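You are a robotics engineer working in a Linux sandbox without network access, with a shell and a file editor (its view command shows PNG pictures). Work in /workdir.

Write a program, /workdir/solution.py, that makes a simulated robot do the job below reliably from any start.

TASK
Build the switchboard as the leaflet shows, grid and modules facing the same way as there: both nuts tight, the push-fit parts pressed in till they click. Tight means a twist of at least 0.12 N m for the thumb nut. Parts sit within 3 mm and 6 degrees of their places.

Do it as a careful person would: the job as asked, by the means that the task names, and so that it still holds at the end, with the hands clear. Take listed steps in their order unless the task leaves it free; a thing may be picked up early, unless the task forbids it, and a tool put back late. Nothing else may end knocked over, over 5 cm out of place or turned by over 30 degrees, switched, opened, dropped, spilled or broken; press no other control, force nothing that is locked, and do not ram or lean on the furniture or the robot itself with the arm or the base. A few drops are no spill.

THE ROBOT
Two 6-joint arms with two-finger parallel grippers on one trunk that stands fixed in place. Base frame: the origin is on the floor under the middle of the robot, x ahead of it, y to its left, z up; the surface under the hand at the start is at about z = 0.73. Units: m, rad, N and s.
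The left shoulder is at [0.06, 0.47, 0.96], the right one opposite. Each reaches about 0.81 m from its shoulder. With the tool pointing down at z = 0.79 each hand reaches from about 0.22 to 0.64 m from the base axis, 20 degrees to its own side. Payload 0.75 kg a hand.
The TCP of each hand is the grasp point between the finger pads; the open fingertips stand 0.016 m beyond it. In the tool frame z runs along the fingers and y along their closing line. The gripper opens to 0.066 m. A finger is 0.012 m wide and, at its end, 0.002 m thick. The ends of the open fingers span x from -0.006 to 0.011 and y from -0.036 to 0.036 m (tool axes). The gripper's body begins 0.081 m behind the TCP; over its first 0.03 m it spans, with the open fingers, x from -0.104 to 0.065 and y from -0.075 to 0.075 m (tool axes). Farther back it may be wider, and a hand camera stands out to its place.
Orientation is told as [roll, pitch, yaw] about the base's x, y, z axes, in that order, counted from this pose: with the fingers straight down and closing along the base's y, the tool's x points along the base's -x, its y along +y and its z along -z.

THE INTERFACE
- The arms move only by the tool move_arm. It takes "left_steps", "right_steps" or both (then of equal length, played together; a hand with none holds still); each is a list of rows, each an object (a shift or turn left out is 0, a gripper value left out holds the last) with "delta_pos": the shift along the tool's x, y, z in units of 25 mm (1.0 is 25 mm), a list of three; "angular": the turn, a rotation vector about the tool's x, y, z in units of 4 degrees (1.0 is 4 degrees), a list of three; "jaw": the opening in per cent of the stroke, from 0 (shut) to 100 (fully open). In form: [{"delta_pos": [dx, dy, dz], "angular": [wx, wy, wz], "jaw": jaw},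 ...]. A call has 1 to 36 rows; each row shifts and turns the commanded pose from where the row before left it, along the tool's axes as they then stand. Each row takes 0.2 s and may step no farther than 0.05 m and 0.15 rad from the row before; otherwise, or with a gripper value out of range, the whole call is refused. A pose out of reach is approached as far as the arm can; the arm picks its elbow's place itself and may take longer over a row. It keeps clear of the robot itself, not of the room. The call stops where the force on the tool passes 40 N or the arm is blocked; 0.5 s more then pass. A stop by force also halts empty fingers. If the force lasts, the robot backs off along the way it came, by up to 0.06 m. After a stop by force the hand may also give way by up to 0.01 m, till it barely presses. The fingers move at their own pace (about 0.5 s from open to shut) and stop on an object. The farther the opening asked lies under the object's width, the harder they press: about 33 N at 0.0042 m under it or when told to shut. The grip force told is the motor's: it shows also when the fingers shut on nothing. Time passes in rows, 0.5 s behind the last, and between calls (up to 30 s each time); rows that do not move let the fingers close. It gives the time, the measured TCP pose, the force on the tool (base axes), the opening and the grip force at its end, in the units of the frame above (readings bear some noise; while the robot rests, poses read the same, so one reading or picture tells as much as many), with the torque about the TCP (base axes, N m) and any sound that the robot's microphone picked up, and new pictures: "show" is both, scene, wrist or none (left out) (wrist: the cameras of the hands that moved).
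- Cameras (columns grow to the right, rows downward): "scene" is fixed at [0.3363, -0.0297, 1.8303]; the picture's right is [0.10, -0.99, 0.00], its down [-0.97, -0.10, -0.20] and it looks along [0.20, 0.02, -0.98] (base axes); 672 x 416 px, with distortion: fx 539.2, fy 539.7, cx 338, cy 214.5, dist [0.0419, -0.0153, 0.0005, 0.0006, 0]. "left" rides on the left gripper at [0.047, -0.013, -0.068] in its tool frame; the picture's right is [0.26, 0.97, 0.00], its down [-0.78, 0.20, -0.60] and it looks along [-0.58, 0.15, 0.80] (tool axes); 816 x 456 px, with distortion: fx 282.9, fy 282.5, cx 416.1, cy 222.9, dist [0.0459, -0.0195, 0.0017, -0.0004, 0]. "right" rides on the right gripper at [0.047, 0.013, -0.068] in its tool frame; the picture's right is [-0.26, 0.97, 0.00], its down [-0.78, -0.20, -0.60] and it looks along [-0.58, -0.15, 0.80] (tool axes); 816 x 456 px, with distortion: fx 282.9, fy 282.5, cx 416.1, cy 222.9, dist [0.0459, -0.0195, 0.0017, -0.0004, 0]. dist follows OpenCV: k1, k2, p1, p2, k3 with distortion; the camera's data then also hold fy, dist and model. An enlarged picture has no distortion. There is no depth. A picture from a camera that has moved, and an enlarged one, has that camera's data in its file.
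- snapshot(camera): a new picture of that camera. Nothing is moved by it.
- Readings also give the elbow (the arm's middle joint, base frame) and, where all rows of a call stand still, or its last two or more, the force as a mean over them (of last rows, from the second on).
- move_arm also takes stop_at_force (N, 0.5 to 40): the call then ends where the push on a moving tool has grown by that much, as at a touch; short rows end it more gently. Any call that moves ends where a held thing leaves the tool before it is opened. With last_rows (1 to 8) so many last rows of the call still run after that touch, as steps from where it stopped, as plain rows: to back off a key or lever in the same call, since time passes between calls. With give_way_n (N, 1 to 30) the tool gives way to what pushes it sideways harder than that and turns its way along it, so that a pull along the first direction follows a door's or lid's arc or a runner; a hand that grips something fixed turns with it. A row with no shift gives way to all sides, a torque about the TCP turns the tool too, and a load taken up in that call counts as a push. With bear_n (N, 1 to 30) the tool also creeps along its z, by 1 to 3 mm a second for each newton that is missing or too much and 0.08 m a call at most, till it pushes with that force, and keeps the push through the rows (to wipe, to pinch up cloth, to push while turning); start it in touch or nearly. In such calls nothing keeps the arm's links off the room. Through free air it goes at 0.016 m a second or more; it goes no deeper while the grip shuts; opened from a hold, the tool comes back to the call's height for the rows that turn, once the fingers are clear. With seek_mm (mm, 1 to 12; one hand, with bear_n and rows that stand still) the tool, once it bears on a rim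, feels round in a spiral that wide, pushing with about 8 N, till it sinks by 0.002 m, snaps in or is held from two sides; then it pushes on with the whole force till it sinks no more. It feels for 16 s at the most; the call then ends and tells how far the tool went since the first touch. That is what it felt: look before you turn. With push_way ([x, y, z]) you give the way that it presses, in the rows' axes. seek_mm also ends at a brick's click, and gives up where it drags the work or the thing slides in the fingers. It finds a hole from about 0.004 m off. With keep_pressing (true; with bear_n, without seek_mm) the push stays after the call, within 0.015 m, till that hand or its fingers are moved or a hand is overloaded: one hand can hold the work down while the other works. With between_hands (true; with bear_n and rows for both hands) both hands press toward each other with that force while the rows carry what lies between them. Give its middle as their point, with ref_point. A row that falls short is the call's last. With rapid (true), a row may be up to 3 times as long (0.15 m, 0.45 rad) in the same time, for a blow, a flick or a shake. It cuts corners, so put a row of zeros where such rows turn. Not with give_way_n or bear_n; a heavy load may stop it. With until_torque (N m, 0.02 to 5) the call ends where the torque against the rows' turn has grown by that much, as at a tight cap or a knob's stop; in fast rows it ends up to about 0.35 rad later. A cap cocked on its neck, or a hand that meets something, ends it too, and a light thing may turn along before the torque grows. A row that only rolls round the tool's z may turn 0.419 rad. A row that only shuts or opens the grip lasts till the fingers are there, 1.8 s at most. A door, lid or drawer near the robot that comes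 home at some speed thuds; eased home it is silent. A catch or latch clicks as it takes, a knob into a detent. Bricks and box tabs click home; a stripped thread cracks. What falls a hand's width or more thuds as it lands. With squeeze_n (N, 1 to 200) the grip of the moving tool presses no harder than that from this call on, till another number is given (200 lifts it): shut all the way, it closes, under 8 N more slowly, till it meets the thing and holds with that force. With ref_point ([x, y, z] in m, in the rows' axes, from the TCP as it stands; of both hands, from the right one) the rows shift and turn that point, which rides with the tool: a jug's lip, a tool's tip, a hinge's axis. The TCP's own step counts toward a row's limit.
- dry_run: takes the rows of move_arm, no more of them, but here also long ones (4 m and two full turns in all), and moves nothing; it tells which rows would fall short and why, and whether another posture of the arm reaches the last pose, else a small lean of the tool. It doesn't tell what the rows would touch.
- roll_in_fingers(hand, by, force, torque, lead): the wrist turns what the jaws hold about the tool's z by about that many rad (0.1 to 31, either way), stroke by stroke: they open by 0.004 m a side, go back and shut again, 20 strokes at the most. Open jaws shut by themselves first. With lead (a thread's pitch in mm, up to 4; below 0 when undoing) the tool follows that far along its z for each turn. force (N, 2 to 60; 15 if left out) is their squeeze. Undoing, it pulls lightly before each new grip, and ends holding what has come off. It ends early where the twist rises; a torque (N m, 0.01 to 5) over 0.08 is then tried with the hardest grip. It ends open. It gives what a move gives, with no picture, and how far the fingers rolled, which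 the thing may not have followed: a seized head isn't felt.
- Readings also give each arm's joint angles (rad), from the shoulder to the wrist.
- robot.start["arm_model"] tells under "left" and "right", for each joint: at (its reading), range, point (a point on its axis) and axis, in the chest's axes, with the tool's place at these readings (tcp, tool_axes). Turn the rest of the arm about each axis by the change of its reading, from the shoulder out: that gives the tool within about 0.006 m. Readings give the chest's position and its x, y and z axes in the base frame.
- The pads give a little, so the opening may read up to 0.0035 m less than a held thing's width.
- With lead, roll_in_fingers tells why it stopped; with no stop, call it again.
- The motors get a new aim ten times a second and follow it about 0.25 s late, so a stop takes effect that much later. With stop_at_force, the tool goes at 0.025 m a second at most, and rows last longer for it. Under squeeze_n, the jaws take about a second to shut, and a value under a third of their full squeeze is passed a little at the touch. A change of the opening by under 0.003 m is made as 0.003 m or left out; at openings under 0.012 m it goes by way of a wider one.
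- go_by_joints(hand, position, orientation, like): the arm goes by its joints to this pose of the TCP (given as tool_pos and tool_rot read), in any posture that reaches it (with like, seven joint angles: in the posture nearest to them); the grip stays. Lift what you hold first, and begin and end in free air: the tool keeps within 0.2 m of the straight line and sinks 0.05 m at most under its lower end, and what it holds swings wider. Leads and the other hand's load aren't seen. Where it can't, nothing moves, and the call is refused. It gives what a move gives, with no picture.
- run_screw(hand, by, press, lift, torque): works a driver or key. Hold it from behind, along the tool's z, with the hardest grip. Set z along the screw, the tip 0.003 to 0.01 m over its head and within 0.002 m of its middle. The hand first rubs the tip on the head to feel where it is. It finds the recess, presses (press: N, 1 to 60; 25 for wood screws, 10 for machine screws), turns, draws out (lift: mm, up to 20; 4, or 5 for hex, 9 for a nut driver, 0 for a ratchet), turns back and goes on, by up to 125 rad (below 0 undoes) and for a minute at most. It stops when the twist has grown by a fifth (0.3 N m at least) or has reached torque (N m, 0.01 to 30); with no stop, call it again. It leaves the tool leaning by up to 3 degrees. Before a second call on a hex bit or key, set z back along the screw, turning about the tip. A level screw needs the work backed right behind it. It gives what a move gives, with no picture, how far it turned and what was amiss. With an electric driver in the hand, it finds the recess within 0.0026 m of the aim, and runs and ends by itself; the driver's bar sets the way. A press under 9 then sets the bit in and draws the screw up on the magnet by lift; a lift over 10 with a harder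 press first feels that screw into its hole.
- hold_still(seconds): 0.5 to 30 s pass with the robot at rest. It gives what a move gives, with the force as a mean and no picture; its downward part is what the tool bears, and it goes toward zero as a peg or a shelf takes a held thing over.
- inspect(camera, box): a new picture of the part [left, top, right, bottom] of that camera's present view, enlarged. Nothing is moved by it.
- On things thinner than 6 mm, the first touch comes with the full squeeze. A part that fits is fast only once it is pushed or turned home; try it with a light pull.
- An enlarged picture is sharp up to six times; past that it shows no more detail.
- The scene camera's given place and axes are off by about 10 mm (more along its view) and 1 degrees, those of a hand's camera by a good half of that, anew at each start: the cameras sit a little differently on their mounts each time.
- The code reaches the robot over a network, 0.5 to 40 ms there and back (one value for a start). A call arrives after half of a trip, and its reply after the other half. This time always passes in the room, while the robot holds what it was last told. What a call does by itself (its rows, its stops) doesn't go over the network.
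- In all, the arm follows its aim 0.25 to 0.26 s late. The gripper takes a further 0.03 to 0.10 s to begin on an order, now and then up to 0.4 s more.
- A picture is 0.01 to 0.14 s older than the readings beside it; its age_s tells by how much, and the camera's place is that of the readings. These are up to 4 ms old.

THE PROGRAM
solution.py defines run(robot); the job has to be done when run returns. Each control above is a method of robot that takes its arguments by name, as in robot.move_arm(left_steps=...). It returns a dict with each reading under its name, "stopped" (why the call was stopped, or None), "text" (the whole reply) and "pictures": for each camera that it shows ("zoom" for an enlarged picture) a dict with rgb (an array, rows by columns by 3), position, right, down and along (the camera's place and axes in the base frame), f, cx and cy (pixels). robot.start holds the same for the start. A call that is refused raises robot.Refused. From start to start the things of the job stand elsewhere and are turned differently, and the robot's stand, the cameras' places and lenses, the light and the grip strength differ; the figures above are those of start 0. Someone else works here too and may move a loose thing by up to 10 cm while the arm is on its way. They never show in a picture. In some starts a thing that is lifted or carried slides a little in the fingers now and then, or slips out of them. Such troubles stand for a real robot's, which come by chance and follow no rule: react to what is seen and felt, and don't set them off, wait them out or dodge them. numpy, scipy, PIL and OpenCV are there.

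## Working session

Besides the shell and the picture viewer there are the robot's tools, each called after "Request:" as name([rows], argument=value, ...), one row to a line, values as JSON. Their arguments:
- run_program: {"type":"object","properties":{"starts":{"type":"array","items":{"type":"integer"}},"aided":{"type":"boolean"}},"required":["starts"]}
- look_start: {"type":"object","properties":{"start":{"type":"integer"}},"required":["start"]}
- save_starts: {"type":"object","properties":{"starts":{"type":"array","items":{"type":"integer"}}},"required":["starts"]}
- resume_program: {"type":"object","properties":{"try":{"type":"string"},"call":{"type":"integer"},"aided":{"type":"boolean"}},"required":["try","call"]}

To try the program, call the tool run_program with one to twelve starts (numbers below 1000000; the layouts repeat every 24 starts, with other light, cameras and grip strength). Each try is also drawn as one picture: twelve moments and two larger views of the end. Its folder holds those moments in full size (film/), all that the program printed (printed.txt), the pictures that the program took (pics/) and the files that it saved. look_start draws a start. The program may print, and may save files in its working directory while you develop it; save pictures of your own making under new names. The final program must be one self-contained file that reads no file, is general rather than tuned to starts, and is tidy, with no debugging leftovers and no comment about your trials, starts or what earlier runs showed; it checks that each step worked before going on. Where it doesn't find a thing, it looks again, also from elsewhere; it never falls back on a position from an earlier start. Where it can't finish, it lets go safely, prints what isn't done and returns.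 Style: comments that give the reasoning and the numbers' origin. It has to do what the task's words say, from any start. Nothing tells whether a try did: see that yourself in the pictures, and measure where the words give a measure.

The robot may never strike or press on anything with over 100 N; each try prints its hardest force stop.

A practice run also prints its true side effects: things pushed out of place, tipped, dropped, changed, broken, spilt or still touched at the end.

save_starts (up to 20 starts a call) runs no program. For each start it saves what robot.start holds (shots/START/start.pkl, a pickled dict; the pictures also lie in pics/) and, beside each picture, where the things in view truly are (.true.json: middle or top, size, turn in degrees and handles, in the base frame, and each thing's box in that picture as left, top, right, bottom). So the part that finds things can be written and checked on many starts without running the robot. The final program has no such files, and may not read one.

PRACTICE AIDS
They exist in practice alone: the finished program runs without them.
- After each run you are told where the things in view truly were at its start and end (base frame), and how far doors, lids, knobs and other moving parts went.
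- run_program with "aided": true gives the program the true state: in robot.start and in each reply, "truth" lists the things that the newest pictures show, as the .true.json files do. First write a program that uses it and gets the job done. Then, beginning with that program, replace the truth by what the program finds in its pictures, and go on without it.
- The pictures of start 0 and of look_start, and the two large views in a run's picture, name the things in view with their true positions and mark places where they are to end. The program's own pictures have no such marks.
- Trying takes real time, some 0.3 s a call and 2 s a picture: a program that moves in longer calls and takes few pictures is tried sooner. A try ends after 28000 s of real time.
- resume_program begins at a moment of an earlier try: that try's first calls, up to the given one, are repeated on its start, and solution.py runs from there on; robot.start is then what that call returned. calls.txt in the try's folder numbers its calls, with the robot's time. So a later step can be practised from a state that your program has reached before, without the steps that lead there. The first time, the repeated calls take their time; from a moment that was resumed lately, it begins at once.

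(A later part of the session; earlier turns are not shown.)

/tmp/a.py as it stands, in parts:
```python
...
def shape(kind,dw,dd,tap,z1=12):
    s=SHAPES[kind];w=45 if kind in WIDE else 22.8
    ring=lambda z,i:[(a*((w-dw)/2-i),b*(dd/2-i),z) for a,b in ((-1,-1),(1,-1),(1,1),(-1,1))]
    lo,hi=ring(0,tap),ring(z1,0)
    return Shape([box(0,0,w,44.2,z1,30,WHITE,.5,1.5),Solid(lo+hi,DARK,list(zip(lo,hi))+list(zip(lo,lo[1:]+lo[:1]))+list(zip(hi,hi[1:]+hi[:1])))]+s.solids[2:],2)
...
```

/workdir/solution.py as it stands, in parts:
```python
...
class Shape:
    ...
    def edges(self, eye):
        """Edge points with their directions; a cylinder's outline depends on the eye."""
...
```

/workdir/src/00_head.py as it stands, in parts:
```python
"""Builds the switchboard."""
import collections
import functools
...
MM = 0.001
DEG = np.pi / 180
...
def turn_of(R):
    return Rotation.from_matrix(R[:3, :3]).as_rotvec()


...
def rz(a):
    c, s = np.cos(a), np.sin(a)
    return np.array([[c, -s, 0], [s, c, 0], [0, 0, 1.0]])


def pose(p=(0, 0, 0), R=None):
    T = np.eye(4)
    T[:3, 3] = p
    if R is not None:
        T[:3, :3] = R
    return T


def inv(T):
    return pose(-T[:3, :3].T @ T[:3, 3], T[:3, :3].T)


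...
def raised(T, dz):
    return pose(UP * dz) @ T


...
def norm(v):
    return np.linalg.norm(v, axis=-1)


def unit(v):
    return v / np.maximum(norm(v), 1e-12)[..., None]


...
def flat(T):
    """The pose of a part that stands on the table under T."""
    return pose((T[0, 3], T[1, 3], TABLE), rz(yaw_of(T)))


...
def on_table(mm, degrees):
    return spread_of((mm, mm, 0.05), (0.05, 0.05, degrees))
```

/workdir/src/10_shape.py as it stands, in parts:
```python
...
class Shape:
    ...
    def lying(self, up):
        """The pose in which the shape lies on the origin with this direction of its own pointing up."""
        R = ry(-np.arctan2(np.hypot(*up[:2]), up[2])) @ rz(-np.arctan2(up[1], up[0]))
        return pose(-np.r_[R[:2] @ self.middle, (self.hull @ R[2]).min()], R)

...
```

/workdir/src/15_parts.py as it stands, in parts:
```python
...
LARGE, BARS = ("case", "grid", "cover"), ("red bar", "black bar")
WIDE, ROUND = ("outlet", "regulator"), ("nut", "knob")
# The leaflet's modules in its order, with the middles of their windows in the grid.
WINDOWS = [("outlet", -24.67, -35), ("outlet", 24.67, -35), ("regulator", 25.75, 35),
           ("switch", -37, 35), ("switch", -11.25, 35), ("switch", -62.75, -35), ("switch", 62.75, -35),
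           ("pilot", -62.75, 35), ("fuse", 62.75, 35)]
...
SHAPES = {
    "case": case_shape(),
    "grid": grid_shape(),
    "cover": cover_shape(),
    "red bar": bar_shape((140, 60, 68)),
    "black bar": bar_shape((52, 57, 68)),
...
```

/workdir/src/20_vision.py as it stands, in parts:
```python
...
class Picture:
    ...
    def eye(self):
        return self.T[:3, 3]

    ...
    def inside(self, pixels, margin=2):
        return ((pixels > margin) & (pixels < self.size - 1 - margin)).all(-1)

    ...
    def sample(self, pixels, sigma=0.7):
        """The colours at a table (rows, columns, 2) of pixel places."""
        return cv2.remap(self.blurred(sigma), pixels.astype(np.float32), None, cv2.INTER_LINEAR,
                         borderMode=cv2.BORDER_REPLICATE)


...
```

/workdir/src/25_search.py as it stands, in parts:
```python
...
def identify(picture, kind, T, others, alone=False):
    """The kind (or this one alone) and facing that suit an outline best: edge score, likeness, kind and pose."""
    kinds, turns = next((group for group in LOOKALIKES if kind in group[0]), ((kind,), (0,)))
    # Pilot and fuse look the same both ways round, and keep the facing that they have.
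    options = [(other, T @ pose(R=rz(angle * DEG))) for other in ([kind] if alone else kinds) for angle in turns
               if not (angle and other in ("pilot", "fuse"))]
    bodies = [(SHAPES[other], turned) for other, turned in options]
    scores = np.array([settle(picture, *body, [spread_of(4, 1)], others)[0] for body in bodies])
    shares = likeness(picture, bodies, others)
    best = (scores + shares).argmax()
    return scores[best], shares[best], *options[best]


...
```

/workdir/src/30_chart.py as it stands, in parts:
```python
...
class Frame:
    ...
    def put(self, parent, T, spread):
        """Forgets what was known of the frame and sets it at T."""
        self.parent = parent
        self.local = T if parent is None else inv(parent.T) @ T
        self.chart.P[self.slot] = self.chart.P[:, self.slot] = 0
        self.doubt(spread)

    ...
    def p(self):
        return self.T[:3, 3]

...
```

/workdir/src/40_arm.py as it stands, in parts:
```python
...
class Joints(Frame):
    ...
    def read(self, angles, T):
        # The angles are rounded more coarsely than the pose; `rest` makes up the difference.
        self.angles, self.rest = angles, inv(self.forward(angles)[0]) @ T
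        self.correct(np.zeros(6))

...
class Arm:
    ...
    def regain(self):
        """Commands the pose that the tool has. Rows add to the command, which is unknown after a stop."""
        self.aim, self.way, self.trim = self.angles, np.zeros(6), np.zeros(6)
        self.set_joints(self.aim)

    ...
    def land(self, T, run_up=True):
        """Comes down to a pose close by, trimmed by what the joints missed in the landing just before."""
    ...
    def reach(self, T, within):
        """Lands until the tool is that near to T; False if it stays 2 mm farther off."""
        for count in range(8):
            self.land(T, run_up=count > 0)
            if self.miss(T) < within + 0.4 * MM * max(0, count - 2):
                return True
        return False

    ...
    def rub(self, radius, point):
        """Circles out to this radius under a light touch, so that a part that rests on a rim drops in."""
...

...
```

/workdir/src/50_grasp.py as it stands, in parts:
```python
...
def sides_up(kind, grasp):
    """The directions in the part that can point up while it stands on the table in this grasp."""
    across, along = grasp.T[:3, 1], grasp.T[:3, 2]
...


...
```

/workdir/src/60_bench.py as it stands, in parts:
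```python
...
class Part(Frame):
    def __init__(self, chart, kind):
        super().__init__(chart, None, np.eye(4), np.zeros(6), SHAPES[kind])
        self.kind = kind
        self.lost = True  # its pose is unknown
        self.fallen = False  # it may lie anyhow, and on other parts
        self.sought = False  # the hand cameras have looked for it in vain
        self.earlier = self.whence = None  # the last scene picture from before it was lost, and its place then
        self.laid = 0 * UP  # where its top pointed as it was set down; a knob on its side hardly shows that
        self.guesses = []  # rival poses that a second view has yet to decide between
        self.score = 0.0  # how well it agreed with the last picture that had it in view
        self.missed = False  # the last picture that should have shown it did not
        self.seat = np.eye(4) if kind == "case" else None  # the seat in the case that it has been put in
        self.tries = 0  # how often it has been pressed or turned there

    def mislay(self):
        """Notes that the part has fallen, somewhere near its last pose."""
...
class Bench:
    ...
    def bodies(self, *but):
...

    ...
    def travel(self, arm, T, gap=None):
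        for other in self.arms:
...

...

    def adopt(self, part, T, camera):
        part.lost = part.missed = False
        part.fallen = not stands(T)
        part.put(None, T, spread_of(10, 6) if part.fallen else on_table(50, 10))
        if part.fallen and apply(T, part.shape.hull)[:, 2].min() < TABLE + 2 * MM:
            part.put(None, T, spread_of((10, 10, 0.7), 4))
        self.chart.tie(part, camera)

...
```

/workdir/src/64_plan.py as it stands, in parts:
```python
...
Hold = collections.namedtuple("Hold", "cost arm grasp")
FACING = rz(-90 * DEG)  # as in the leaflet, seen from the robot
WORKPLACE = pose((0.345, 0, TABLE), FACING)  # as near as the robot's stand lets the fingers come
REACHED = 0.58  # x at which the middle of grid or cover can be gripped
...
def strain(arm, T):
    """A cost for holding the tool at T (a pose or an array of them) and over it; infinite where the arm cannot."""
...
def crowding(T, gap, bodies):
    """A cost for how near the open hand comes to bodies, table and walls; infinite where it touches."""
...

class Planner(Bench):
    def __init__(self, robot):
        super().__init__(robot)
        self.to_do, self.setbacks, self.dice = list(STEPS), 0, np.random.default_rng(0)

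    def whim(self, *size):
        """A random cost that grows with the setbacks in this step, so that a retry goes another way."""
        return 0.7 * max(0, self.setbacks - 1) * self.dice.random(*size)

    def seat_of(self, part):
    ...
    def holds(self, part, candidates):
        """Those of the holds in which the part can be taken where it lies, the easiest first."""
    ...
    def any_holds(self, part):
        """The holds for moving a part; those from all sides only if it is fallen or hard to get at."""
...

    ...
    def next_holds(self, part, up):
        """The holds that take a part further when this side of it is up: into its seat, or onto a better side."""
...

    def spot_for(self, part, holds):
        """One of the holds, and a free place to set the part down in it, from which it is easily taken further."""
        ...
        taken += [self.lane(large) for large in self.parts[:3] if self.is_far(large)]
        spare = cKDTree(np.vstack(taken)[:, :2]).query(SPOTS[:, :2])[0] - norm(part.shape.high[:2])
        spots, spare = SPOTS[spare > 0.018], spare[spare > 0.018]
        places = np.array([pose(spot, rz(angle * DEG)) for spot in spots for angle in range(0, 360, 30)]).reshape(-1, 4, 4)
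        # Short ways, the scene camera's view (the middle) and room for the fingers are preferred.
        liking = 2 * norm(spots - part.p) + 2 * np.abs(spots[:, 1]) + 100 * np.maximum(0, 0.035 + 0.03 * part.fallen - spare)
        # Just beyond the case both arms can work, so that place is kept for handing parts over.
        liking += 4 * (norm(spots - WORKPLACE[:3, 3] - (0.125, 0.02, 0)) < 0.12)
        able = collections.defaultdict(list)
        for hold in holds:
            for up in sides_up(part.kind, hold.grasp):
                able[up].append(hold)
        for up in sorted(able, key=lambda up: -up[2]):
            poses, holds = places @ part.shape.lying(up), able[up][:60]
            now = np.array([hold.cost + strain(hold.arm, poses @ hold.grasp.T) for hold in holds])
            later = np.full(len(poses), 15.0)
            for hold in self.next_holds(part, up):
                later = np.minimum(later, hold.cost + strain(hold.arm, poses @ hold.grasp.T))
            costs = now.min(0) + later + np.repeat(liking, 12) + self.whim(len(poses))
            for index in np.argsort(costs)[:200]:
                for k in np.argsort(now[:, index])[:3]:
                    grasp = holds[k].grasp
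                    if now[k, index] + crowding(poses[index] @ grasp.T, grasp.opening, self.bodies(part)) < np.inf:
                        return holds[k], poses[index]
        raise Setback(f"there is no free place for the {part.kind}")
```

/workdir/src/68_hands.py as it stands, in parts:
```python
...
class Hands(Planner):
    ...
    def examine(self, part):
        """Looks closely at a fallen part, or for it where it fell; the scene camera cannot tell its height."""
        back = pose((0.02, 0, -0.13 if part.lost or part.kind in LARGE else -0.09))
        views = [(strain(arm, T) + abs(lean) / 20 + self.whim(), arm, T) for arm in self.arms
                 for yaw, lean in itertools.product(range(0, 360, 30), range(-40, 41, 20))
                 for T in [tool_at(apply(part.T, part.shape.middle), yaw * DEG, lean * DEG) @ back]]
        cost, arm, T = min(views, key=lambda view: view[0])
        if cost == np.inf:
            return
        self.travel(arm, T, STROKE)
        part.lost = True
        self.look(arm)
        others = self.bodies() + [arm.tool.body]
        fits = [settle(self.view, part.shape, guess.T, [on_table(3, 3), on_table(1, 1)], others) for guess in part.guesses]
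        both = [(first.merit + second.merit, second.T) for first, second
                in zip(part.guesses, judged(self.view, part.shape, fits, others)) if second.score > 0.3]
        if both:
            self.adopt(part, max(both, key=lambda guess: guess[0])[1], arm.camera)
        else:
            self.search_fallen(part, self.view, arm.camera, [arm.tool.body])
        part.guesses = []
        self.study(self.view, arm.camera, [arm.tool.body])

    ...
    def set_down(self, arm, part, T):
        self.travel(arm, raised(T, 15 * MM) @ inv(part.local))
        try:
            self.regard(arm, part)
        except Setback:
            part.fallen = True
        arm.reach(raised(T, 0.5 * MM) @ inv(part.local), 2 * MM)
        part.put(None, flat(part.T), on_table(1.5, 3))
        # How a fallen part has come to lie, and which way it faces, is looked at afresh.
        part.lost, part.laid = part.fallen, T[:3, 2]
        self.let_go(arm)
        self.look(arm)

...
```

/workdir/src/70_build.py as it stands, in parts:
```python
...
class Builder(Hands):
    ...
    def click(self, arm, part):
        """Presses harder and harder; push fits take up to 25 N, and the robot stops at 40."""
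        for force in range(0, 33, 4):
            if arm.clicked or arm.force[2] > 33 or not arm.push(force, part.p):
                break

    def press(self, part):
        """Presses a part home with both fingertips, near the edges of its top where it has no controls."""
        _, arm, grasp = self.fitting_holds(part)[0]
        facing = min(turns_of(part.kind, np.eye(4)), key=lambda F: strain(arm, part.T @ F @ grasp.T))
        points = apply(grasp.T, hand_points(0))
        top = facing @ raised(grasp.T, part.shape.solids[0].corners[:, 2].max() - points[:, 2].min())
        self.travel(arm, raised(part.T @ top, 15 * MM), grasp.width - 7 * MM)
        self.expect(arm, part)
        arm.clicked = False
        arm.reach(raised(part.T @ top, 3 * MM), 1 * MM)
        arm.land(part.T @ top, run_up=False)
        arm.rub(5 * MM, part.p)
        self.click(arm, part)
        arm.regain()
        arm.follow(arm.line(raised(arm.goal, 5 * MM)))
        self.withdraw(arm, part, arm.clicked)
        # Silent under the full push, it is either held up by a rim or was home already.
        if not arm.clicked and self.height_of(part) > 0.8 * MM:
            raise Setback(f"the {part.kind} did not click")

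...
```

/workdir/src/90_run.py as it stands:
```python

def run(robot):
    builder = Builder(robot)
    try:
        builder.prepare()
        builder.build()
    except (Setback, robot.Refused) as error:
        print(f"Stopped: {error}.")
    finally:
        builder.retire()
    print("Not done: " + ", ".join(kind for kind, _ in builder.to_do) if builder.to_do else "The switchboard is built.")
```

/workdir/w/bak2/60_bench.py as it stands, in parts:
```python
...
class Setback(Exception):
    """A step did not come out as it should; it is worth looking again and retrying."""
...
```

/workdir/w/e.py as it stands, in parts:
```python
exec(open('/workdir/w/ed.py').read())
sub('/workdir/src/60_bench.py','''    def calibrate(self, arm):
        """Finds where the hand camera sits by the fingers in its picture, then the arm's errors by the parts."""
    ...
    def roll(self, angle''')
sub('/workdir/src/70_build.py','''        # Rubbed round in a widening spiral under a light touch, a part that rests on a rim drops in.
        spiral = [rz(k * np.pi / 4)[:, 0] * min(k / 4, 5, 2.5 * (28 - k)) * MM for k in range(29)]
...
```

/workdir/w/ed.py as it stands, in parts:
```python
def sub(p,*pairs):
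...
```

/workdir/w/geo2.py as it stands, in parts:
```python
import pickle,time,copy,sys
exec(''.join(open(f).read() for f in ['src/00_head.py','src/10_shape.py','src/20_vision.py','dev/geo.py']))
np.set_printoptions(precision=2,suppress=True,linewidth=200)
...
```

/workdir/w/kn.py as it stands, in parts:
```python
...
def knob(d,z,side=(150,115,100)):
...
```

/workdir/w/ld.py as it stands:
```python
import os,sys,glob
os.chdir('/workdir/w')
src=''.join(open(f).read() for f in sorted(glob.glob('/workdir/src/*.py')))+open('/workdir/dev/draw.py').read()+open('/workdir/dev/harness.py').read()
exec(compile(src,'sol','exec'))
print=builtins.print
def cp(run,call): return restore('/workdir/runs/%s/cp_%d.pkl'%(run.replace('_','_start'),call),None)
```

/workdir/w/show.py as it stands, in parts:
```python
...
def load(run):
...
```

```bash
cd /workdir && cp -r src w/bak4 && cat w/ed.py && cat > w/e1.py <<'E'
exec(open('/workdir/w/ed.py').read())
sub('src/15_parts.py','''WIDE, ROUND = ("outlet", "regulator"), ("nut", "knob")
''','''WIDE, ROUND = ("outlet", "regulator"), ("nut", "knob")
TWO_WAY = (*BARS, "pilot", "fuse", "cover")  # these look the same both ways round
FACING = rz(-90 * DEG)  # as in the leaflet, seen from the robot
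''')
sub('src/64_plan.py','''FACING = rz(-90 * DEG)  # as in the leaflet, seen from the robot
''','')
sub('src/25_search.py','''    # Pilot and fuse look the same both ways round, and keep the facing that they have.
    options = [(other, T @ pose(R=rz(angle * DEG))) for other in ([kind] if alone else kinds) for angle in turns
               if not (angle and other in ("pilot", "fuse"))]''','''    options = [(other, T @ pose(R=rz(angle * DEG))) for other in ([kind] if alone else kinds) for angle in turns
               if not (angle and other in TWO_WAY)]''')
sub('src/60_bench.py','super().__init__(chart, None, np.eye(4), np.zeros(6), SHAPES[kind])','super().__init__(chart, None, pose(R=FACING), np.zeros(6), SHAPES[kind])')
sub('src/60_bench.py','''        self.tries = 0  # how often it has been pressed or turned there
''','''        self.tries = 0  # how often it has been pressed or turned there
        self.shifts = 0  # how often it has been set down on the table
''')
sub('src/60_bench.py','''    def adopt(self, part, T, camera):
''','''    def adopt(self, part, T, camera):
        """Notes where a camera has found a part; one that shows no facing keeps the one nearest to its last."""
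        if part.kind in TWO_WAY:
            T = min(T, T @ pose(R=rz(np.pi)), key=lambda U: norm(turn_of(inv(part.T) @ U)))
''')
sub('src/68_hands.py','''        part.put(None, flat(part.T), on_table(1.5, 3))
''','''        part.put(None, part.T if part.fallen else flat(part.T), on_table(1.5, 3))
        part.shifts += 1
''')
sub('src/64_plan.py','''    def whim(self, *size):
        """A random cost that grows with the setbacks in this step, so that a retry goes another way."""
        return 0.7 * max(0, self.setbacks - 1) * self.dice.random(*size)''','''    def whim(self, part, *size):
        """A random cost that grows with the setbacks and the needless moves, so that a retry goes another way."""
        return 0.7 * max(0, self.setbacks - 1, part.shifts - 3) * self.dice.random(*size)''')
sub('src/64_plan.py','+ self.whim()\n','+ self.whim(part)\n')
sub('src/68_hands.py','+ self.whim(), arm','+ self.whim(part), arm')
s=open('src/64_plan.py').read()
a=s.index('        able = collections.defaultdict(list)');b=s.index('        raise Setback(f"there is no free place')
s=s[:a]+'''        able = collections.defaultdict(list)
        for hold in holds:
            for up in sides_up(part.kind, hold.grasp):
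                able[up].append(hold)
        for up in sorted(able, key=lambda up: -up[2]):
            poses = places @ part.shape.lying(up)
            now, later = (Access(holds, poses, self.bodies(part)) for holds in (able[up][:60], self.next_holds(part, up)))
            costs = now.least + np.minimum(later.least, 15) + np.repeat(liking, 12) + self.whim(part, len(poses))
            ranking = np.argsort(costs)[:200]
            # Only for want of a better place does it go to one where neighbours keep the hand from taking it further.
            for index in filter(now.hold, itertools.chain(filter(later.hold, ranking), ranking)):
                return now.hold(index), poses[index]
'''+s[b:]
s=s.replace('''class Planner(Bench):
''','''class Access:
    """How well a part can be taken in some holds, at each of many poses."""

    def __init__(self, holds, poses, bodies):
        self.holds, self.poses, self.bodies = holds, poses, bodies
        self.costs = np.array([cost + strain(arm, poses @ grasp.T) for cost, arm, grasp in holds]).reshape(len(holds), len(poses))
        self.least = self.costs.min(0, initial=np.inf)

    def hold(self, index):
        """The first of the four easiest holds at this pose that leaves room for the hand, or None."""
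        for k in np.argsort(self.costs[:, index])[:4]:
            grasp = self.holds[k].grasp
            if self.costs[k, index] + crowding(self.poses[index] @ grasp.T, grasp.opening, self.bodies) < np.inf:
                return self.holds[k]
        return None


class Planner(Bench):
''')
open('src/64_plan.py','w').write(s)
sub('src/70_build.py','''        for force in range(0, 33, 4):
            if arm.clicked or arm.force[2] > 33 or''','''        for force in range(0, 41, 4):
            if arm.clicked or arm.force[2] > 33 or''')
sub('src/70_build.py','''        arm.reach(raised(part.T @ top, 3 * MM), 1 * MM)
        arm.land(part.T @ top, run_up=False)
        arm.rub(5 * MM, part.p)
        self.click(arm, part)
''','''        touch()
        arm.rub(5 * MM, part.p)
        # The rubbing leaves the tips off the middle, where their push would cock the part.
        arm.regain()
        touch()
        self.click(arm, part)
''')
sub('src/70_build.py','''        self.travel(arm, raised(part.T @ top, 15 * MM), grasp.width - 7 * MM)
''','''
        def touch():
            arm.reach(raised(part.T @ top, 3 * MM), 1 * MM)
            arm.land(part.T @ top, run_up=False)

        self.travel(arm, raised(part.T @ top, 15 * MM), grasp.width - 7 * MM)
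''')
E
python w/e1.py && cat > w/t.py <<'E'
exec(open('/workdir/w/ld.py').read())
import time
for r,c in [('042_69',1957),('042_69',1990),('042_69',2204),('042_69',2431),('042_69',2465)]:
    J=cp(r,c);p=[q for q in J.parts if q.kind=='knob'][0]
    for q in J.parts:q.shifts=0
    t=time.time();h,T=J.spot_for(p,J.any_holds(p));t=time.time()-t
    p.put(None,T,np.zeros(6));H=J.any_holds(p)
    print(c,round(t,1),np.round(T[:3,3],3),np.round(T[:3,2],2),'then best up',max(up[2] for h in H for up in sides_up('knob',h.grasp)))
E
OMP_NUM_THREADS=1 python w/t.py
```

```text
def sub(p,*pairs):
    s=open(p).read()
    for a,b in zip(pairs[::2],pairs[1::2]):
        assert s.count(a)==1,(p,a,s.count(a))
        s=s.replace(a,b)
    open(p,'w').write(s)
1957 0.6 [ 0.41 -0.23  0.74] [-0.5   0.87  0.  ] then best up 1.0
1990 0.8 [ 0.39 -0.25  0.74] [0. 1. 0.] then best up 1.0
2204 0.8 [ 0.39 -0.25  0.74] [0. 1. 0.] then best up 1.0
2431 0.9 [ 0.34 -0.2   0.74] [ 1. -0.  0.] then best up 1.0
2465 4.3 [ 0.37 -0.2   0.73] [0. 0. 1.] then best up 1.0
```

```bash
cd /workdir && cat src/20_vision.py
```

```text
# --------------------------------------------------------------------------------------
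# Seeing: a body is a (shape, pose) pair; its edges are looked for where it should be.
# --------------------------------------------------------------------------------------

class Picture:
    def __init__(self, data):
        self.rgb = data["rgb"].astype(np.float32)
        self.size = np.array(self.rgb.shape[1::-1])
        self.f = np.array([data["f"], data.get("fy", data["f"])])
        self.centre = np.array([data["cx"], data["cy"]])
        self.dist = np.array(data.get("dist", np.zeros(5)), float)
        axes = np.array([data["right"], data["down"], data["along"]]).T
        self.T = pose(data["position"], Rotation.from_matrix(axes).as_matrix())
        self.blurs = {}

    @property
    def eye(self):
        return self.T[:3, 3]

    def project(self, points):
        local = (points - self.eye) @ self.T[:3, :3]
        # The lens polynomial folds back far outside the picture, so it is cut off there.
        x, y = np.moveaxis(local[..., :2] / np.maximum(local[..., 2:], 1e-4), -1, 0)
        k1, k2, p1, p2 = self.dist[:4]
        r2 = np.minimum(x * x + y * y, 3.2)
        grow = 1 + k1 * r2 + k2 * r2 * r2
        cx, cy = np.clip(x, -2, 2), np.clip(y, -2, 2)
        return np.stack([x * grow + 2 * p1 * cx * cy + p2 * (r2 + 2 * cx * cx),
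                         y * grow + p1 * (r2 + 2 * cy * cy) + 2 * p2 * cx * cy], -1) * self.f + self.centre

    def rays(self, pixels):
        flat = ((np.asarray(pixels, float) - self.centre) / self.f).reshape(-1, 1, 2)
        flat = cv2.undistortPoints(flat, np.eye(3), self.dist).reshape(-1, 2)
        return unit(np.c_[flat, np.ones(len(flat))]) @ self.T[:3, :3].T

    def inside(self, pixels, margin=2):
        return ((pixels > margin) & (pixels < self.size - 1 - margin)).all(-1)

    def scale(self, point):
        """Metres to a pixel at this point."""
        return max((point - self.eye) @ self.T[:3, 2], 0.02) / self.f[0]

    def blurred(self, sigma):
        sigma = 2 ** (round(2 * np.log2(sigma)) / 2)
        if sigma not in self.blurs:
            self.blurs[sigma] = cv2.GaussianBlur(self.rgb, (0, 0), sigma)
        return self.blurs[sigma]

    def sample(self, pixels, sigma=0.7):
        """The colours at a table (rows, columns, 2) of pixel places."""
        return cv2.remap(self.blurred(sigma), pixels.astype(np.float32), None, cv2.INTER_LINEAR,
                         borderMode=cv2.BORDER_REPLICATE)


def cast(eye, rays, bodies):
    """Distance, paint, brightness and index of the body (-1: the table) along each ray."""
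    depth = np.where(rays[:, 2] < -0.01, (TABLE - eye[2]) / np.minimum(rays[:, 2], -0.01), 10.0)
    # The table is put 3 mm low so that it cannot swallow a flat part whose pose is a bit off.
    depth += 3 * MM
    colour = np.tile(np.array(TABLE_GREY, float), (len(rays), 1))
    light, which = np.ones(len(rays)), np.full(len(rays), -1)
    for i, (shape, T) in enumerate(bodies):
        to = apply(T, shape.middle) - eye
        near = np.flatnonzero(to @ to - np.maximum(rays @ to, 0) ** 2 < shape.radius ** 2)
        if len(near):
            t, own, normal = shape.cast(apply(inv(T), eye), rays[near] @ T[:3, :3])
            hit = t < depth[near]
            # The light comes from above: upright faces have about 0.65 of a top's brightness.
            light[near[hit]] = 0.65 + 0.35 * (normal[hit] @ T[2, :3])
            depth[near[hit]], colour[near[hit]], which[near[hit]] = t[hit], own[hit], i
    return depth, colour, light, which


def looks_of(paint, light):
    """The colours that these paints can have in this light, the usual ones first."""
    paints = [paint] + [np.where((paint == plain).all(-1, keepdims=True), other, paint) for plain, other in LOOKS]
    return np.array(paints) * light[..., None]


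def contrast(a, b):
    return (b - a) / ((a + b) / 2 + 15)


class Edges:
    """The edge points of a body that should show in a picture, with the step in colour at each."""

    def __init__(self, picture, shape, T, others=()):
        self.picture, self.about = picture, apply(T, shape.middle)
        eye = picture.eye
        points, ways = shape.edges(apply(inv(T), eye))
        points, ways = apply(T, points), ways @ T[:3, :3].T
        across = np.cross(unit(points - eye), ways)
        seen = picture.inside(picture.project(points), 4) & (norm(across) > 0.3)
        points, ways, across = points[seen], ways[seen], unit(across[seen])
        far = norm(points - eye)
        step = np.maximum(0.5 * MM, 1.2 * far / picture.f[0])
        targets = np.vstack([points + k * across * step[:, None] for k in (-1, 1, 0)])
        depth, paint, light, which = (a.reshape(3, len(points), *a.shape[1:])
                                      for a in cast(eye, unit(targets - eye), [(shape, T), *others]))
        own = which[:2] == 0
        shown = (depth[2] > far - 1.5 * MM) & own.any(0) & (own | (depth[:2] > far - 4 * MM)).all(0)
        jumps = np.array([contrast(*look[:2]) for look in looks_of(paint, light)])
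        keep = shown & (norm(jumps[0]) > 0.28)
        self.points, self.ways, size = points[keep], ways[keep], np.maximum(norm(jumps[:, keep]), 0.28)
        # Times the whole step in colour that is expected, these give 1.
        self.hues = jumps[:, keep] / (size * np.minimum(size, 1.0))[..., None]
        # Where a thing meets the table or a finger, shadows blur the edge, so those edges count little.
        foot = (which[:2] < 0).any(0) & (points[:, 2] < TABLE + 1.5 * MM) | (~own & (paint[:2] == BLACK).all(-1)).any(0)
        # Two faces of one paint differ by the light alone: in a shadow hardly, or the other way round.
        self.crease = norm(contrast(*paint[:2]))[keep] < 0.28
        self.weight = np.where(foot[keep], 0.25, np.where(self.crease, 0.6, 1.0))

    def __len__(self):
        return len(self.points)

    def placed(self, twist):
        """Points, pixels and the edges' normals in the picture, with the body moved by a twist."""
        D = twist_pose(twist, self.about)
        points = apply(D, self.points)
        pixels, ahead = self.picture.project(np.stack([points, points + self.ways @ D[:3, :3].T * 1e-4]))
        along = unit(ahead - pixels)
        return points, pixels, np.c_[-along[:, 1], along[:, 0]]

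    def slopes(self, points, pixels, normals):
        """Pixels along each normal for a unit of each part of a twist."""
        shift = ((self.picture.project(points + np.eye(3)[:, None] * 1e-5) - pixels) * normals).sum(2).T * 1e5
        return np.c_[shift, np.cross(points - self.about, shift)]

    def measure(self, twist, reach):
        """For each point: its slopes, how many pixels off the edge is, and how clear it is (0 to 1)."""
        points, pixels, normals = self.placed(twist)
        pace = max(0.5, reach / 10)
        offsets = np.arange(-round(reach / pace) - 2, round(reach / pace) + 3) * pace
        line = pixels[:, None] + offsets[:, None] * normals[:, None]
        side = normals[:, None, ::-1] * (1.5, -1.5)
        profile = sum(self.picture.sample(line + k * side, max(0.7, 0.7 * pace)) for k in (-1, 0, 1)) / 3
        rise = (profile[:, 4:] - profile[:, :-4]) / (profile.mean(1, keepdims=True) + 15)
        response = np.einsum("nkc,hnc->hnk", rise, self.hues).max(0)
        response = np.where(self.crease[:, None], np.maximum(response, -0.6 * response), response)
        offsets = offsets[3:-3]
        peak = (response[:, 1:-1] >= response[:, :-2]) & (response[:, 1:-1] > response[:, 2:])
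        liking = np.minimum(response[:, 1:-1], 0.6) * np.exp(-(offsets / reach) ** 2)
        best = np.where(peak, liking, -9).argmax(1)
        rows = np.arange(len(best))
        a, b, c = (response[rows, best + k] for k in range(3))
        fine = np.clip(0.5 * (a - c) / np.minimum(a - 2 * b + c, -1e-6), -0.5, 0.5)
        clear = np.clip((b - 0.05) / 0.15, 0, 1) * peak[rows, best] * self.picture.inside(pixels)
        return self.slopes(points, pixels, normals), offsets[best] + fine * pace, clear

    def facing(self):
        """How much each edge point tells about each of six directions in the picture."""
        angles = np.arange(6) * np.pi / 6
        return (self.placed(np.zeros(6))[2] @ [np.cos(angles), np.sin(angles)]) ** 4

    def score(self, clear, miss):
        """The share of edges that agree. Long edges agree even if slid along, so the worst direction counts too."""
        agree = clear * np.exp(-0.5 * (miss / 2.5) ** 2)
        due = np.where(self.crease, np.maximum(clear, 0.3 * self.weight), self.weight)
        overall = agree.sum() / due.sum()
        return np.sqrt(overall * ((agree @ self.facing + 5 * overall) / (due @ self.facing + 5)).min())


class Fit:
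    """A twist for each set of edges that lays it onto its picture, and the share of it that agrees."""

    def __init__(self, sets, spread, coarse=False):
        """`spread` is the joint covariance of the twists before looking."""
        reaches, twists = [], np.zeros((len(sets), 6))
        for i, edges in enumerate(sets):
            J = edges.slopes(*edges.placed(np.zeros(6)))
            own = spread[6 * i:6 * i + 6, 6 * i:6 * i + 6]
            reach = 2.5 * np.sqrt(((J @ own) * J).sum(1).mean())
            radius = 1.6 * reach * edges.picture.scale(edges.about)
            # From far off, single edge points would take the wrong edges: slide the whole outline first.
            if coarse and reach > 8 and radius > 12 * MM:
                step = 3 * MM / norm(edges.points - edges.about).max()
                n = min(8, round(2.5 * np.sqrt(own[5, 5]) / step))
                _, D = slide(edges, min(radius, 0.11), np.arange(-n, n + 1) * step)[0]
                twists[i], reach = twist_of(D, edges.about), max(8, min(reach / 6, 20))
            reaches.append(np.clip(reach, 3.0, 40.0))
        last = 0
        while last < 2:
            last += max(reaches) <= 3.0
            found = []
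            for edges, twist, reach in zip(sets, twists, reaches):
                J, off, clear = edges.measure(twist, reach)
                # Edges are found to 0.4 pixels, and the shapes are true to 0.12 mm.
                noise = np.maximum(np.hypot(0.4, 0.12 * MM * norm(J[:, :3])), reach / 8)
                found.append((J / noise[:, None], (off + J @ twist) / noise, clear * edges.weight))
            for width in 6, 4, 3, 2, 2:
                infos, pulls, self.scores = [], [], []
                for edges, twist, (J, off, clear) in zip(sets, twists, found):
                    miss = off - J @ twist
                    # Neighbouring points err together: about six count as one measurement.
                    weight = clear / (1 + (miss / width) ** 2) ** 2 / 6
                    info, pull = J.T @ (J * weight[:, None]), J.T @ (weight * off)
                    # Shading shifts all edges of a body alike, by about a fifth of a pixel.
                    floor = np.r_[[0.2 * edges.picture.scale(edges.about)] * 3, [0.05 * DEG] * 3] ** 2
                    soften = np.linalg.inv(np.eye(6) + info * floor)
                    infos.append(soften @ info)
                    pulls.append(soften @ pull)
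                    self.scores.append(edges.score(clear, miss))
                info = block_diag(*infos)
                solved = np.linalg.solve(np.eye(len(info)) + info @ spread, np.c_[np.concatenate(pulls), info])
                self.pull, self.gain = solved[:, 0], solved[:, 1:]
                twists = (spread @ self.pull).reshape(-1, 6)
            reaches = [max(0.6 * reach, 3.0) for reach in reaches]
        self.motions = [twist_pose(twist, edges.about) for twist, edges in zip(twists, sets)]


def slide(edges, radius, turns=(0.0,), keep=1):
    """Coarse search: the best motions along the table (within `radius`, by these turns) with their scores."""
    picture, about = edges.picture, edges.about
    if len(edges) < 6:
        return []
    pace = max(1.0, max(1.2 * MM, radius / 14) / picture.scale(about))
    pick = np.arange(0, len(edges), 1 + len(edges) // 160)
    middle = picture.project(about)
    span = int(np.ceil(radius / picture.scale(about) / pace))
    placed = [edges.placed(np.r_[0, 0, 0, 0, 0, a])[1:] for a in turns]
    extent = min(max(np.abs(p[pick] - middle).max() for p, _ in placed), 2 * picture.size.max())
    half = int(extent / pace) + span + 3
    lattice = middle + pace * np.stack(np.meshgrid(*[np.arange(-half, half + 1)] * 2), -1)
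    patch = np.log(picture.sample(lattice, 0.7 * pace) + 15)
    slope = np.concatenate(np.gradient(patch, axis=(1, 0)), 2) * picture.inside(lattice)[..., None]
    slope = slope.reshape(-1, 6)
    shifts = np.array([s for s in itertools.product(range(-span, span + 1), repeat=2) if np.hypot(*s) <= span + 0.5])
    hues = np.unique(edges.hues[:, pick], axis=0)
    weight = edges.weight[pick] / edges.weight[pick].sum()
    stride = np.array([1, 2 * half + 1])
    scores = []
    for pixels, normals in placed:
        cells = np.clip(np.round((pixels[pick] - middle) / pace).astype(int) + half, span, 2 * half - span)
        wanted = (normals[pick, :, None] * hues[:, :, None]).reshape(len(hues), -1, 6).astype(np.float32)
        response = np.einsum("nkc,hnc->hnk", slope[(cells @ stride)[:, None] + shifts @ stride], wanted).max(0)
        scores.append(weight @ np.clip(response / 0.22, -0.5, 1))
    scores, found = np.array(scores), []
    for _ in range(keep):
        i, j = np.unravel_index(scores.argmax(), scores.shape)
        ray = picture.rays(middle + pace * shifts[j])[0]
        there = picture.eye + ray * (about[2] - picture.eye[2]) / min(ray[2], -0.05)
        found.append((float(scores[i, j]), twist_pose(np.r_[there - about, 0, 0, turns[i]], about)))
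        scores[np.ix_(np.abs(wrap(np.array(turns) - turns[i])) < 25 * DEG, norm(shifts - shifts[j]) < 2.5)] = -1
    return found


def settle(picture, shape, T, spreads, others=()):
    """Fits one body from a rough pose, once for each spread: its score and its pose."""
    score = 0.0
    for spread in spreads:
        edges = Edges(picture, shape, T, others)
        if len(edges) < 10:
            return 0.0, T
        fit = Fit([edges], np.diag(spread ** 2))
        score, T = fit.scores[0], fit.motions[0] @ T
    return score, T
```

View /workdir/start0/pics/000_scene.png

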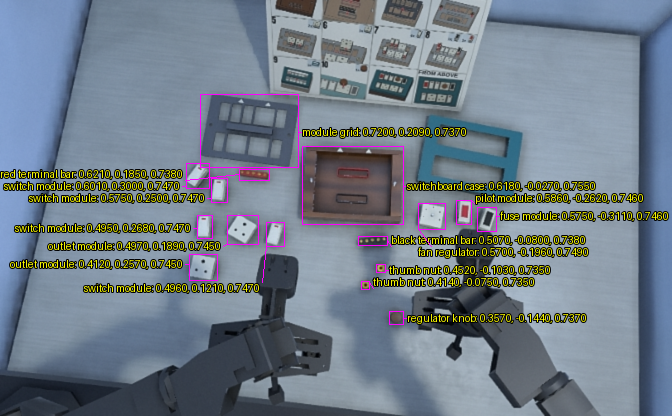

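```bash
cd /workdir && cat > w/e2.py <<'E'
exec(open('/workdir/w/ed.py').read())
sub('src/00_head.py','"""Builds the switchboard."""\n','''"""Builds the switchboard in the leaflet's order: terminal bars, grid, thumb nuts, modules, cover, knob.

The sockets leave half a millimetre of play, while the arms' readings and the cameras' given places are off
by several. So the program keeps a chart of all poses and errors, and corrects it with every picture by
fitting models of the parts and the fingers to their edges. A held part is lined up with its socket in one
and the same picture, and pressed until its click is heard; a nut is turned until the wrist feels its torque.

Before each move the whole table is surveyed anew. What has been shifted or has slipped out of the fingers
is looked for, set upright and taken again.
"""
''')
sub('src/20_vision.py','''        flat = ((np.asarray(pixels, float) - self.centre) / self.f).reshape(-1, 1, 2)
        flat = cv2.undistortPoints(flat, np.eye(3), self.dist).reshape(-1, 2)
        return unit(np.c_[flat, np.ones(len(flat))]) @ self.T[:3, :3].T''','''        bent = ((np.asarray(pixels, float) - self.centre) / self.f).reshape(-1, 1, 2)
        straight = cv2.undistortPoints(bent, np.eye(3), self.dist).reshape(-1, 2)
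        return unit(np.c_[straight, np.ones(len(straight))]) @ self.T[:3, :3].T''',
'''    lattice = middle + pace''','''    mesh = middle + pace''','picture.sample(lattice, ','picture.sample(mesh, ','picture.inside(lattice)','picture.inside(mesh)')
E
python w/e2.py; tail -c 200 src/70_build.py | cat -A | tail -5; head -3 src/90_run.py | cat -A; cat src/*.py > solution.py; python -m pyflakes solution.py 2>&1 | head; awk 'length>130' solution.py | wc -l; awk '{print length}' solution.py | sort -n | tail -3
python - <<'E'
import ast,re
s=open('/workdir/solution.py').read();t=ast.parse(s)
names=set()
for n in ast.walk(t):
    if isinstance(n,(ast.FunctionDef,ast.ClassDef)):names.add(n.name)
    if isinstance(n,ast.Name) and isinstance(n.ctx,ast.Store):names.add(n.id)
    if isinstance(n,ast.Attribute) and isinstance(n.ctx,ast.Store):names.add(n.attr)
    if isinstance(n,ast.arg):names.add(n.arg)
loads={n.id for n in ast.walk(t) if isinstance(n,ast.Name) and isinstance(n.ctx,ast.Load)}|{n.attr for n in ast.walk(t) if isinstance(n,ast.Attribute) and isinstance(n.ctx,ast.Load)}
print('unused',sorted(names-loads))
print(re.findall(r'\n{4,}',s))
E
ls shots | head -50 | tr '\n' ' '
```

```text
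                self.park(arm)$
        except (Setback, self.robot.Refused) as error:$
            print(f"The hands could not be cleared: {error}.")$
$
$
$
def run(robot):$
    builder = Builder(robot)$
python3.13: No module named pyflakes
5
133
138
139
unused ['_', '__len__', 'cover']
['\n\n\n\n']
0 1 10 11 12 13 14 15 16 17 18 19 2 20 21 22 23 3 4 5 6 7 8 9 
```

```bash
cd /workdir && awk 'length>128 {print FILENAME": "FNR": "$0}' src/*.py; python - <<'E'
import pickle,cv2,numpy as np
ims=[]
for k in range(24):
    s=pickle.load(open(f'/workdir/shots/{k}/start.pkl','rb'));im=s['pictures']['scene']['rgb']
    ims.append(im[0:150,150:550])
M=np.vstack([np.hstack(ims[4*r:4*r+4]) for r in range(6)])
cv2.imwrite('/workdir/w/a.png',M[...,::-1])
E
```

```text
src/15_parts.py: 73:     cap = Solid([(r * np.cos(a), r * np.sin(a), z) for a in np.arange(16) * np.pi / 8 for r, z in ((11.8, 12.6), (10, 14))], BROWN)
src/15_parts.py: 114:                            Solid([(8.5 * a, 18 * b, z) for a in (-1, 1) for b in (-1, 1) for z in (30, 32.2 + 1.6 * b)], WHITE)),
src/50_grasp.py: 35:         height, width = {"grid": (5.5, 14 * MM), "cover": (17.5, 24.4 * MM)}.get(kind, (20.0 if kind in MODULES else 8.0, size[1]))
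src/50_grasp.py: 44:         found.append(Grasp(tool_at(tip, yaw * DEG, lean * DEG), width, min(width + 10 * MM, STROKE), (lean / 20) ** 2 + (width > 50 * MM)))
src/60_bench.py: 159:             shown = self.overview.inside(pixels) & (cast(self.overview.eye, unit(points - self.overview.eye), self.hands)[3] < 0)
src/60_bench.py: 162:             return guess.score > 0.4 and guess.merit > 0.9 and change[tuple(pixels[shown, ::-1].round().astype(int).T)].mean() > 0.45
src/60_bench.py: 166:             if wide.inside(wide.project(place)) and all(norm(np.cross(place - other, unit(place - wide.eye))) > 0.01 for other in places):
src/64_plan.py: 47:         self.costs = np.array([cost + strain(arm, poses @ grasp.T) for cost, arm, grasp in holds]).reshape(len(holds), len(poses))
```

View /workdir/w/a.png

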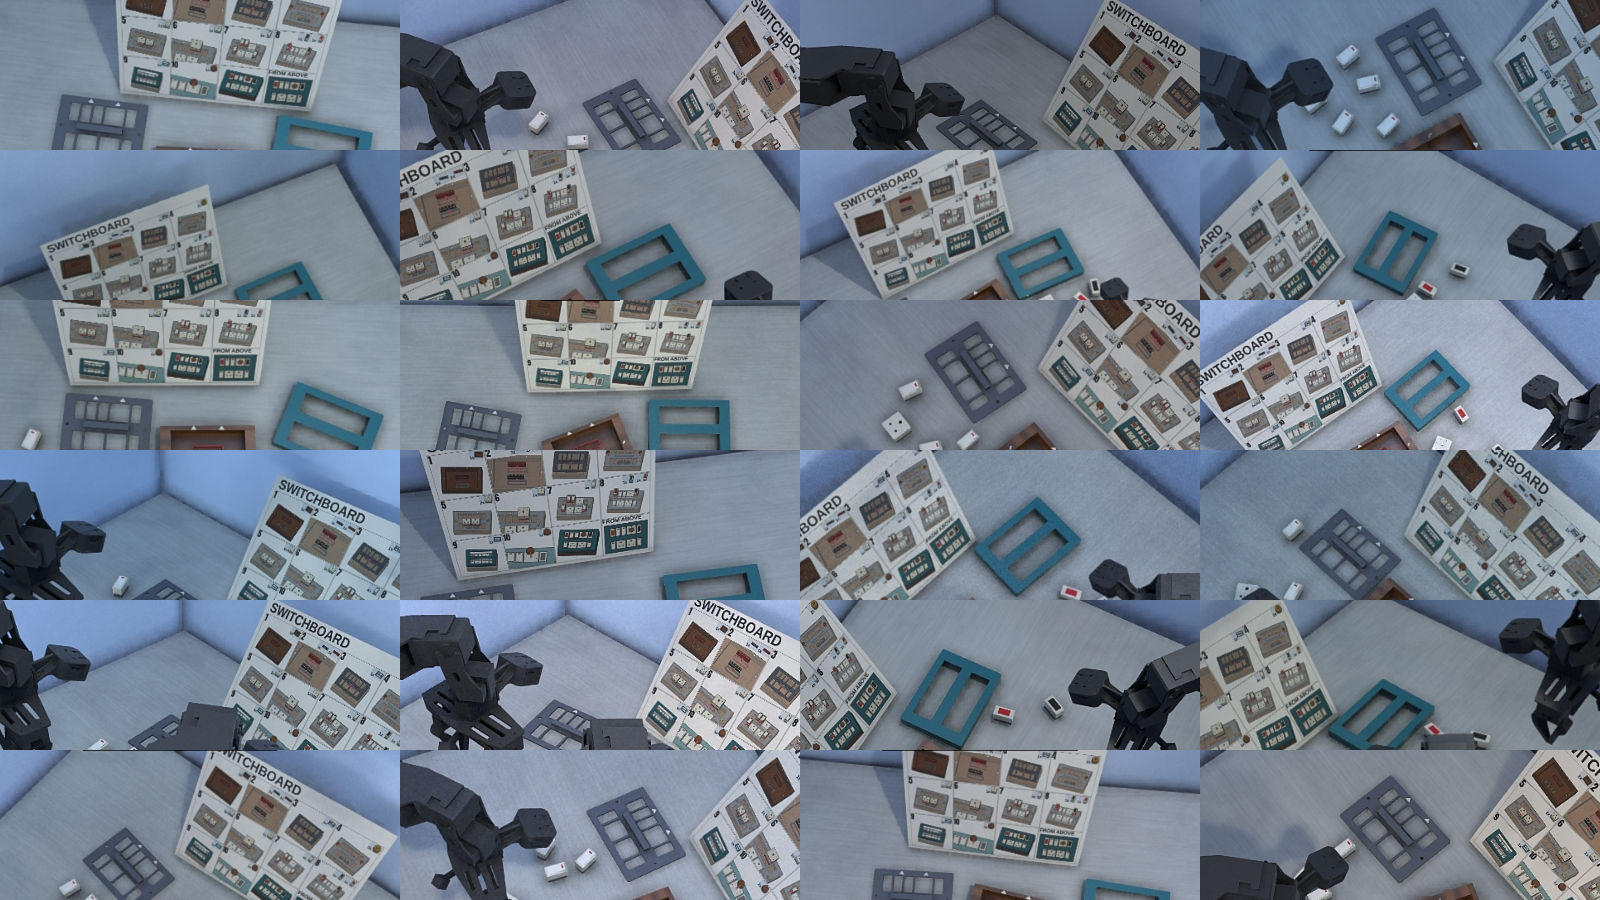

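```bash
cd /workdir && python - <<'E'
import pickle,cv2,numpy as np
ims=[cv2.resize(pickle.load(open(f'/workdir/shots/{k}/start.pkl','rb'))['pictures']['scene']['rgb'],None,fx=3,fy=3,interpolation=cv2.INTER_CUBIC) for k in range(24)]
S=cv2.SIFT_create(contrastThreshold=0.01);F=[S.detectAndCompute(cv2.cvtColor(i,cv2.COLOR_RGB2GRAY),None) for i in ims]
ref=21;out=[]
for k in range(24):
    m=[a for a,b in cv2.BFMatcher().knnMatch(F[k][1],F[ref][1],k=2) if a.distance<.8*b.distance]
    H,ok=cv2.findHomography(np.float32([F[k][0][a.queryIdx].pt for a in m]),np.float32([F[ref][0][a.trainIdx].pt for a in m]),cv2.RANSAC,4)
    out.append(H)
ref=20;out=[]
for k in range(24):
    m=[a for a,b in cv2.BFMatcher().knnMatch(F[k][1],F[ref][1],k=2) if a.distance<.8*b.distance]
    H,ok=cv2.findHomography(np.float32([F[k][0][a.queryIdx].pt for a in m]),np.float32([F[ref][0][a.trainIdx].pt for a in m]),cv2.RANSAC,4)
    A=np.vstack([cv2.getRotationMatrix2D((1350,200),25,0.62),[0,0,1]]);A[:2,2]+=(-1350+170,-200+130)
    out.append(cv2.warpPerspective(ims[k],A@H,(450,260)))
M=np.vstack([np.hstack(out[4*r:4*r+4]) for r in range(6)])
cv2.imwrite('/workdir/w/a.png',M[...,::-1])
E
```

```text
(no output)
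```

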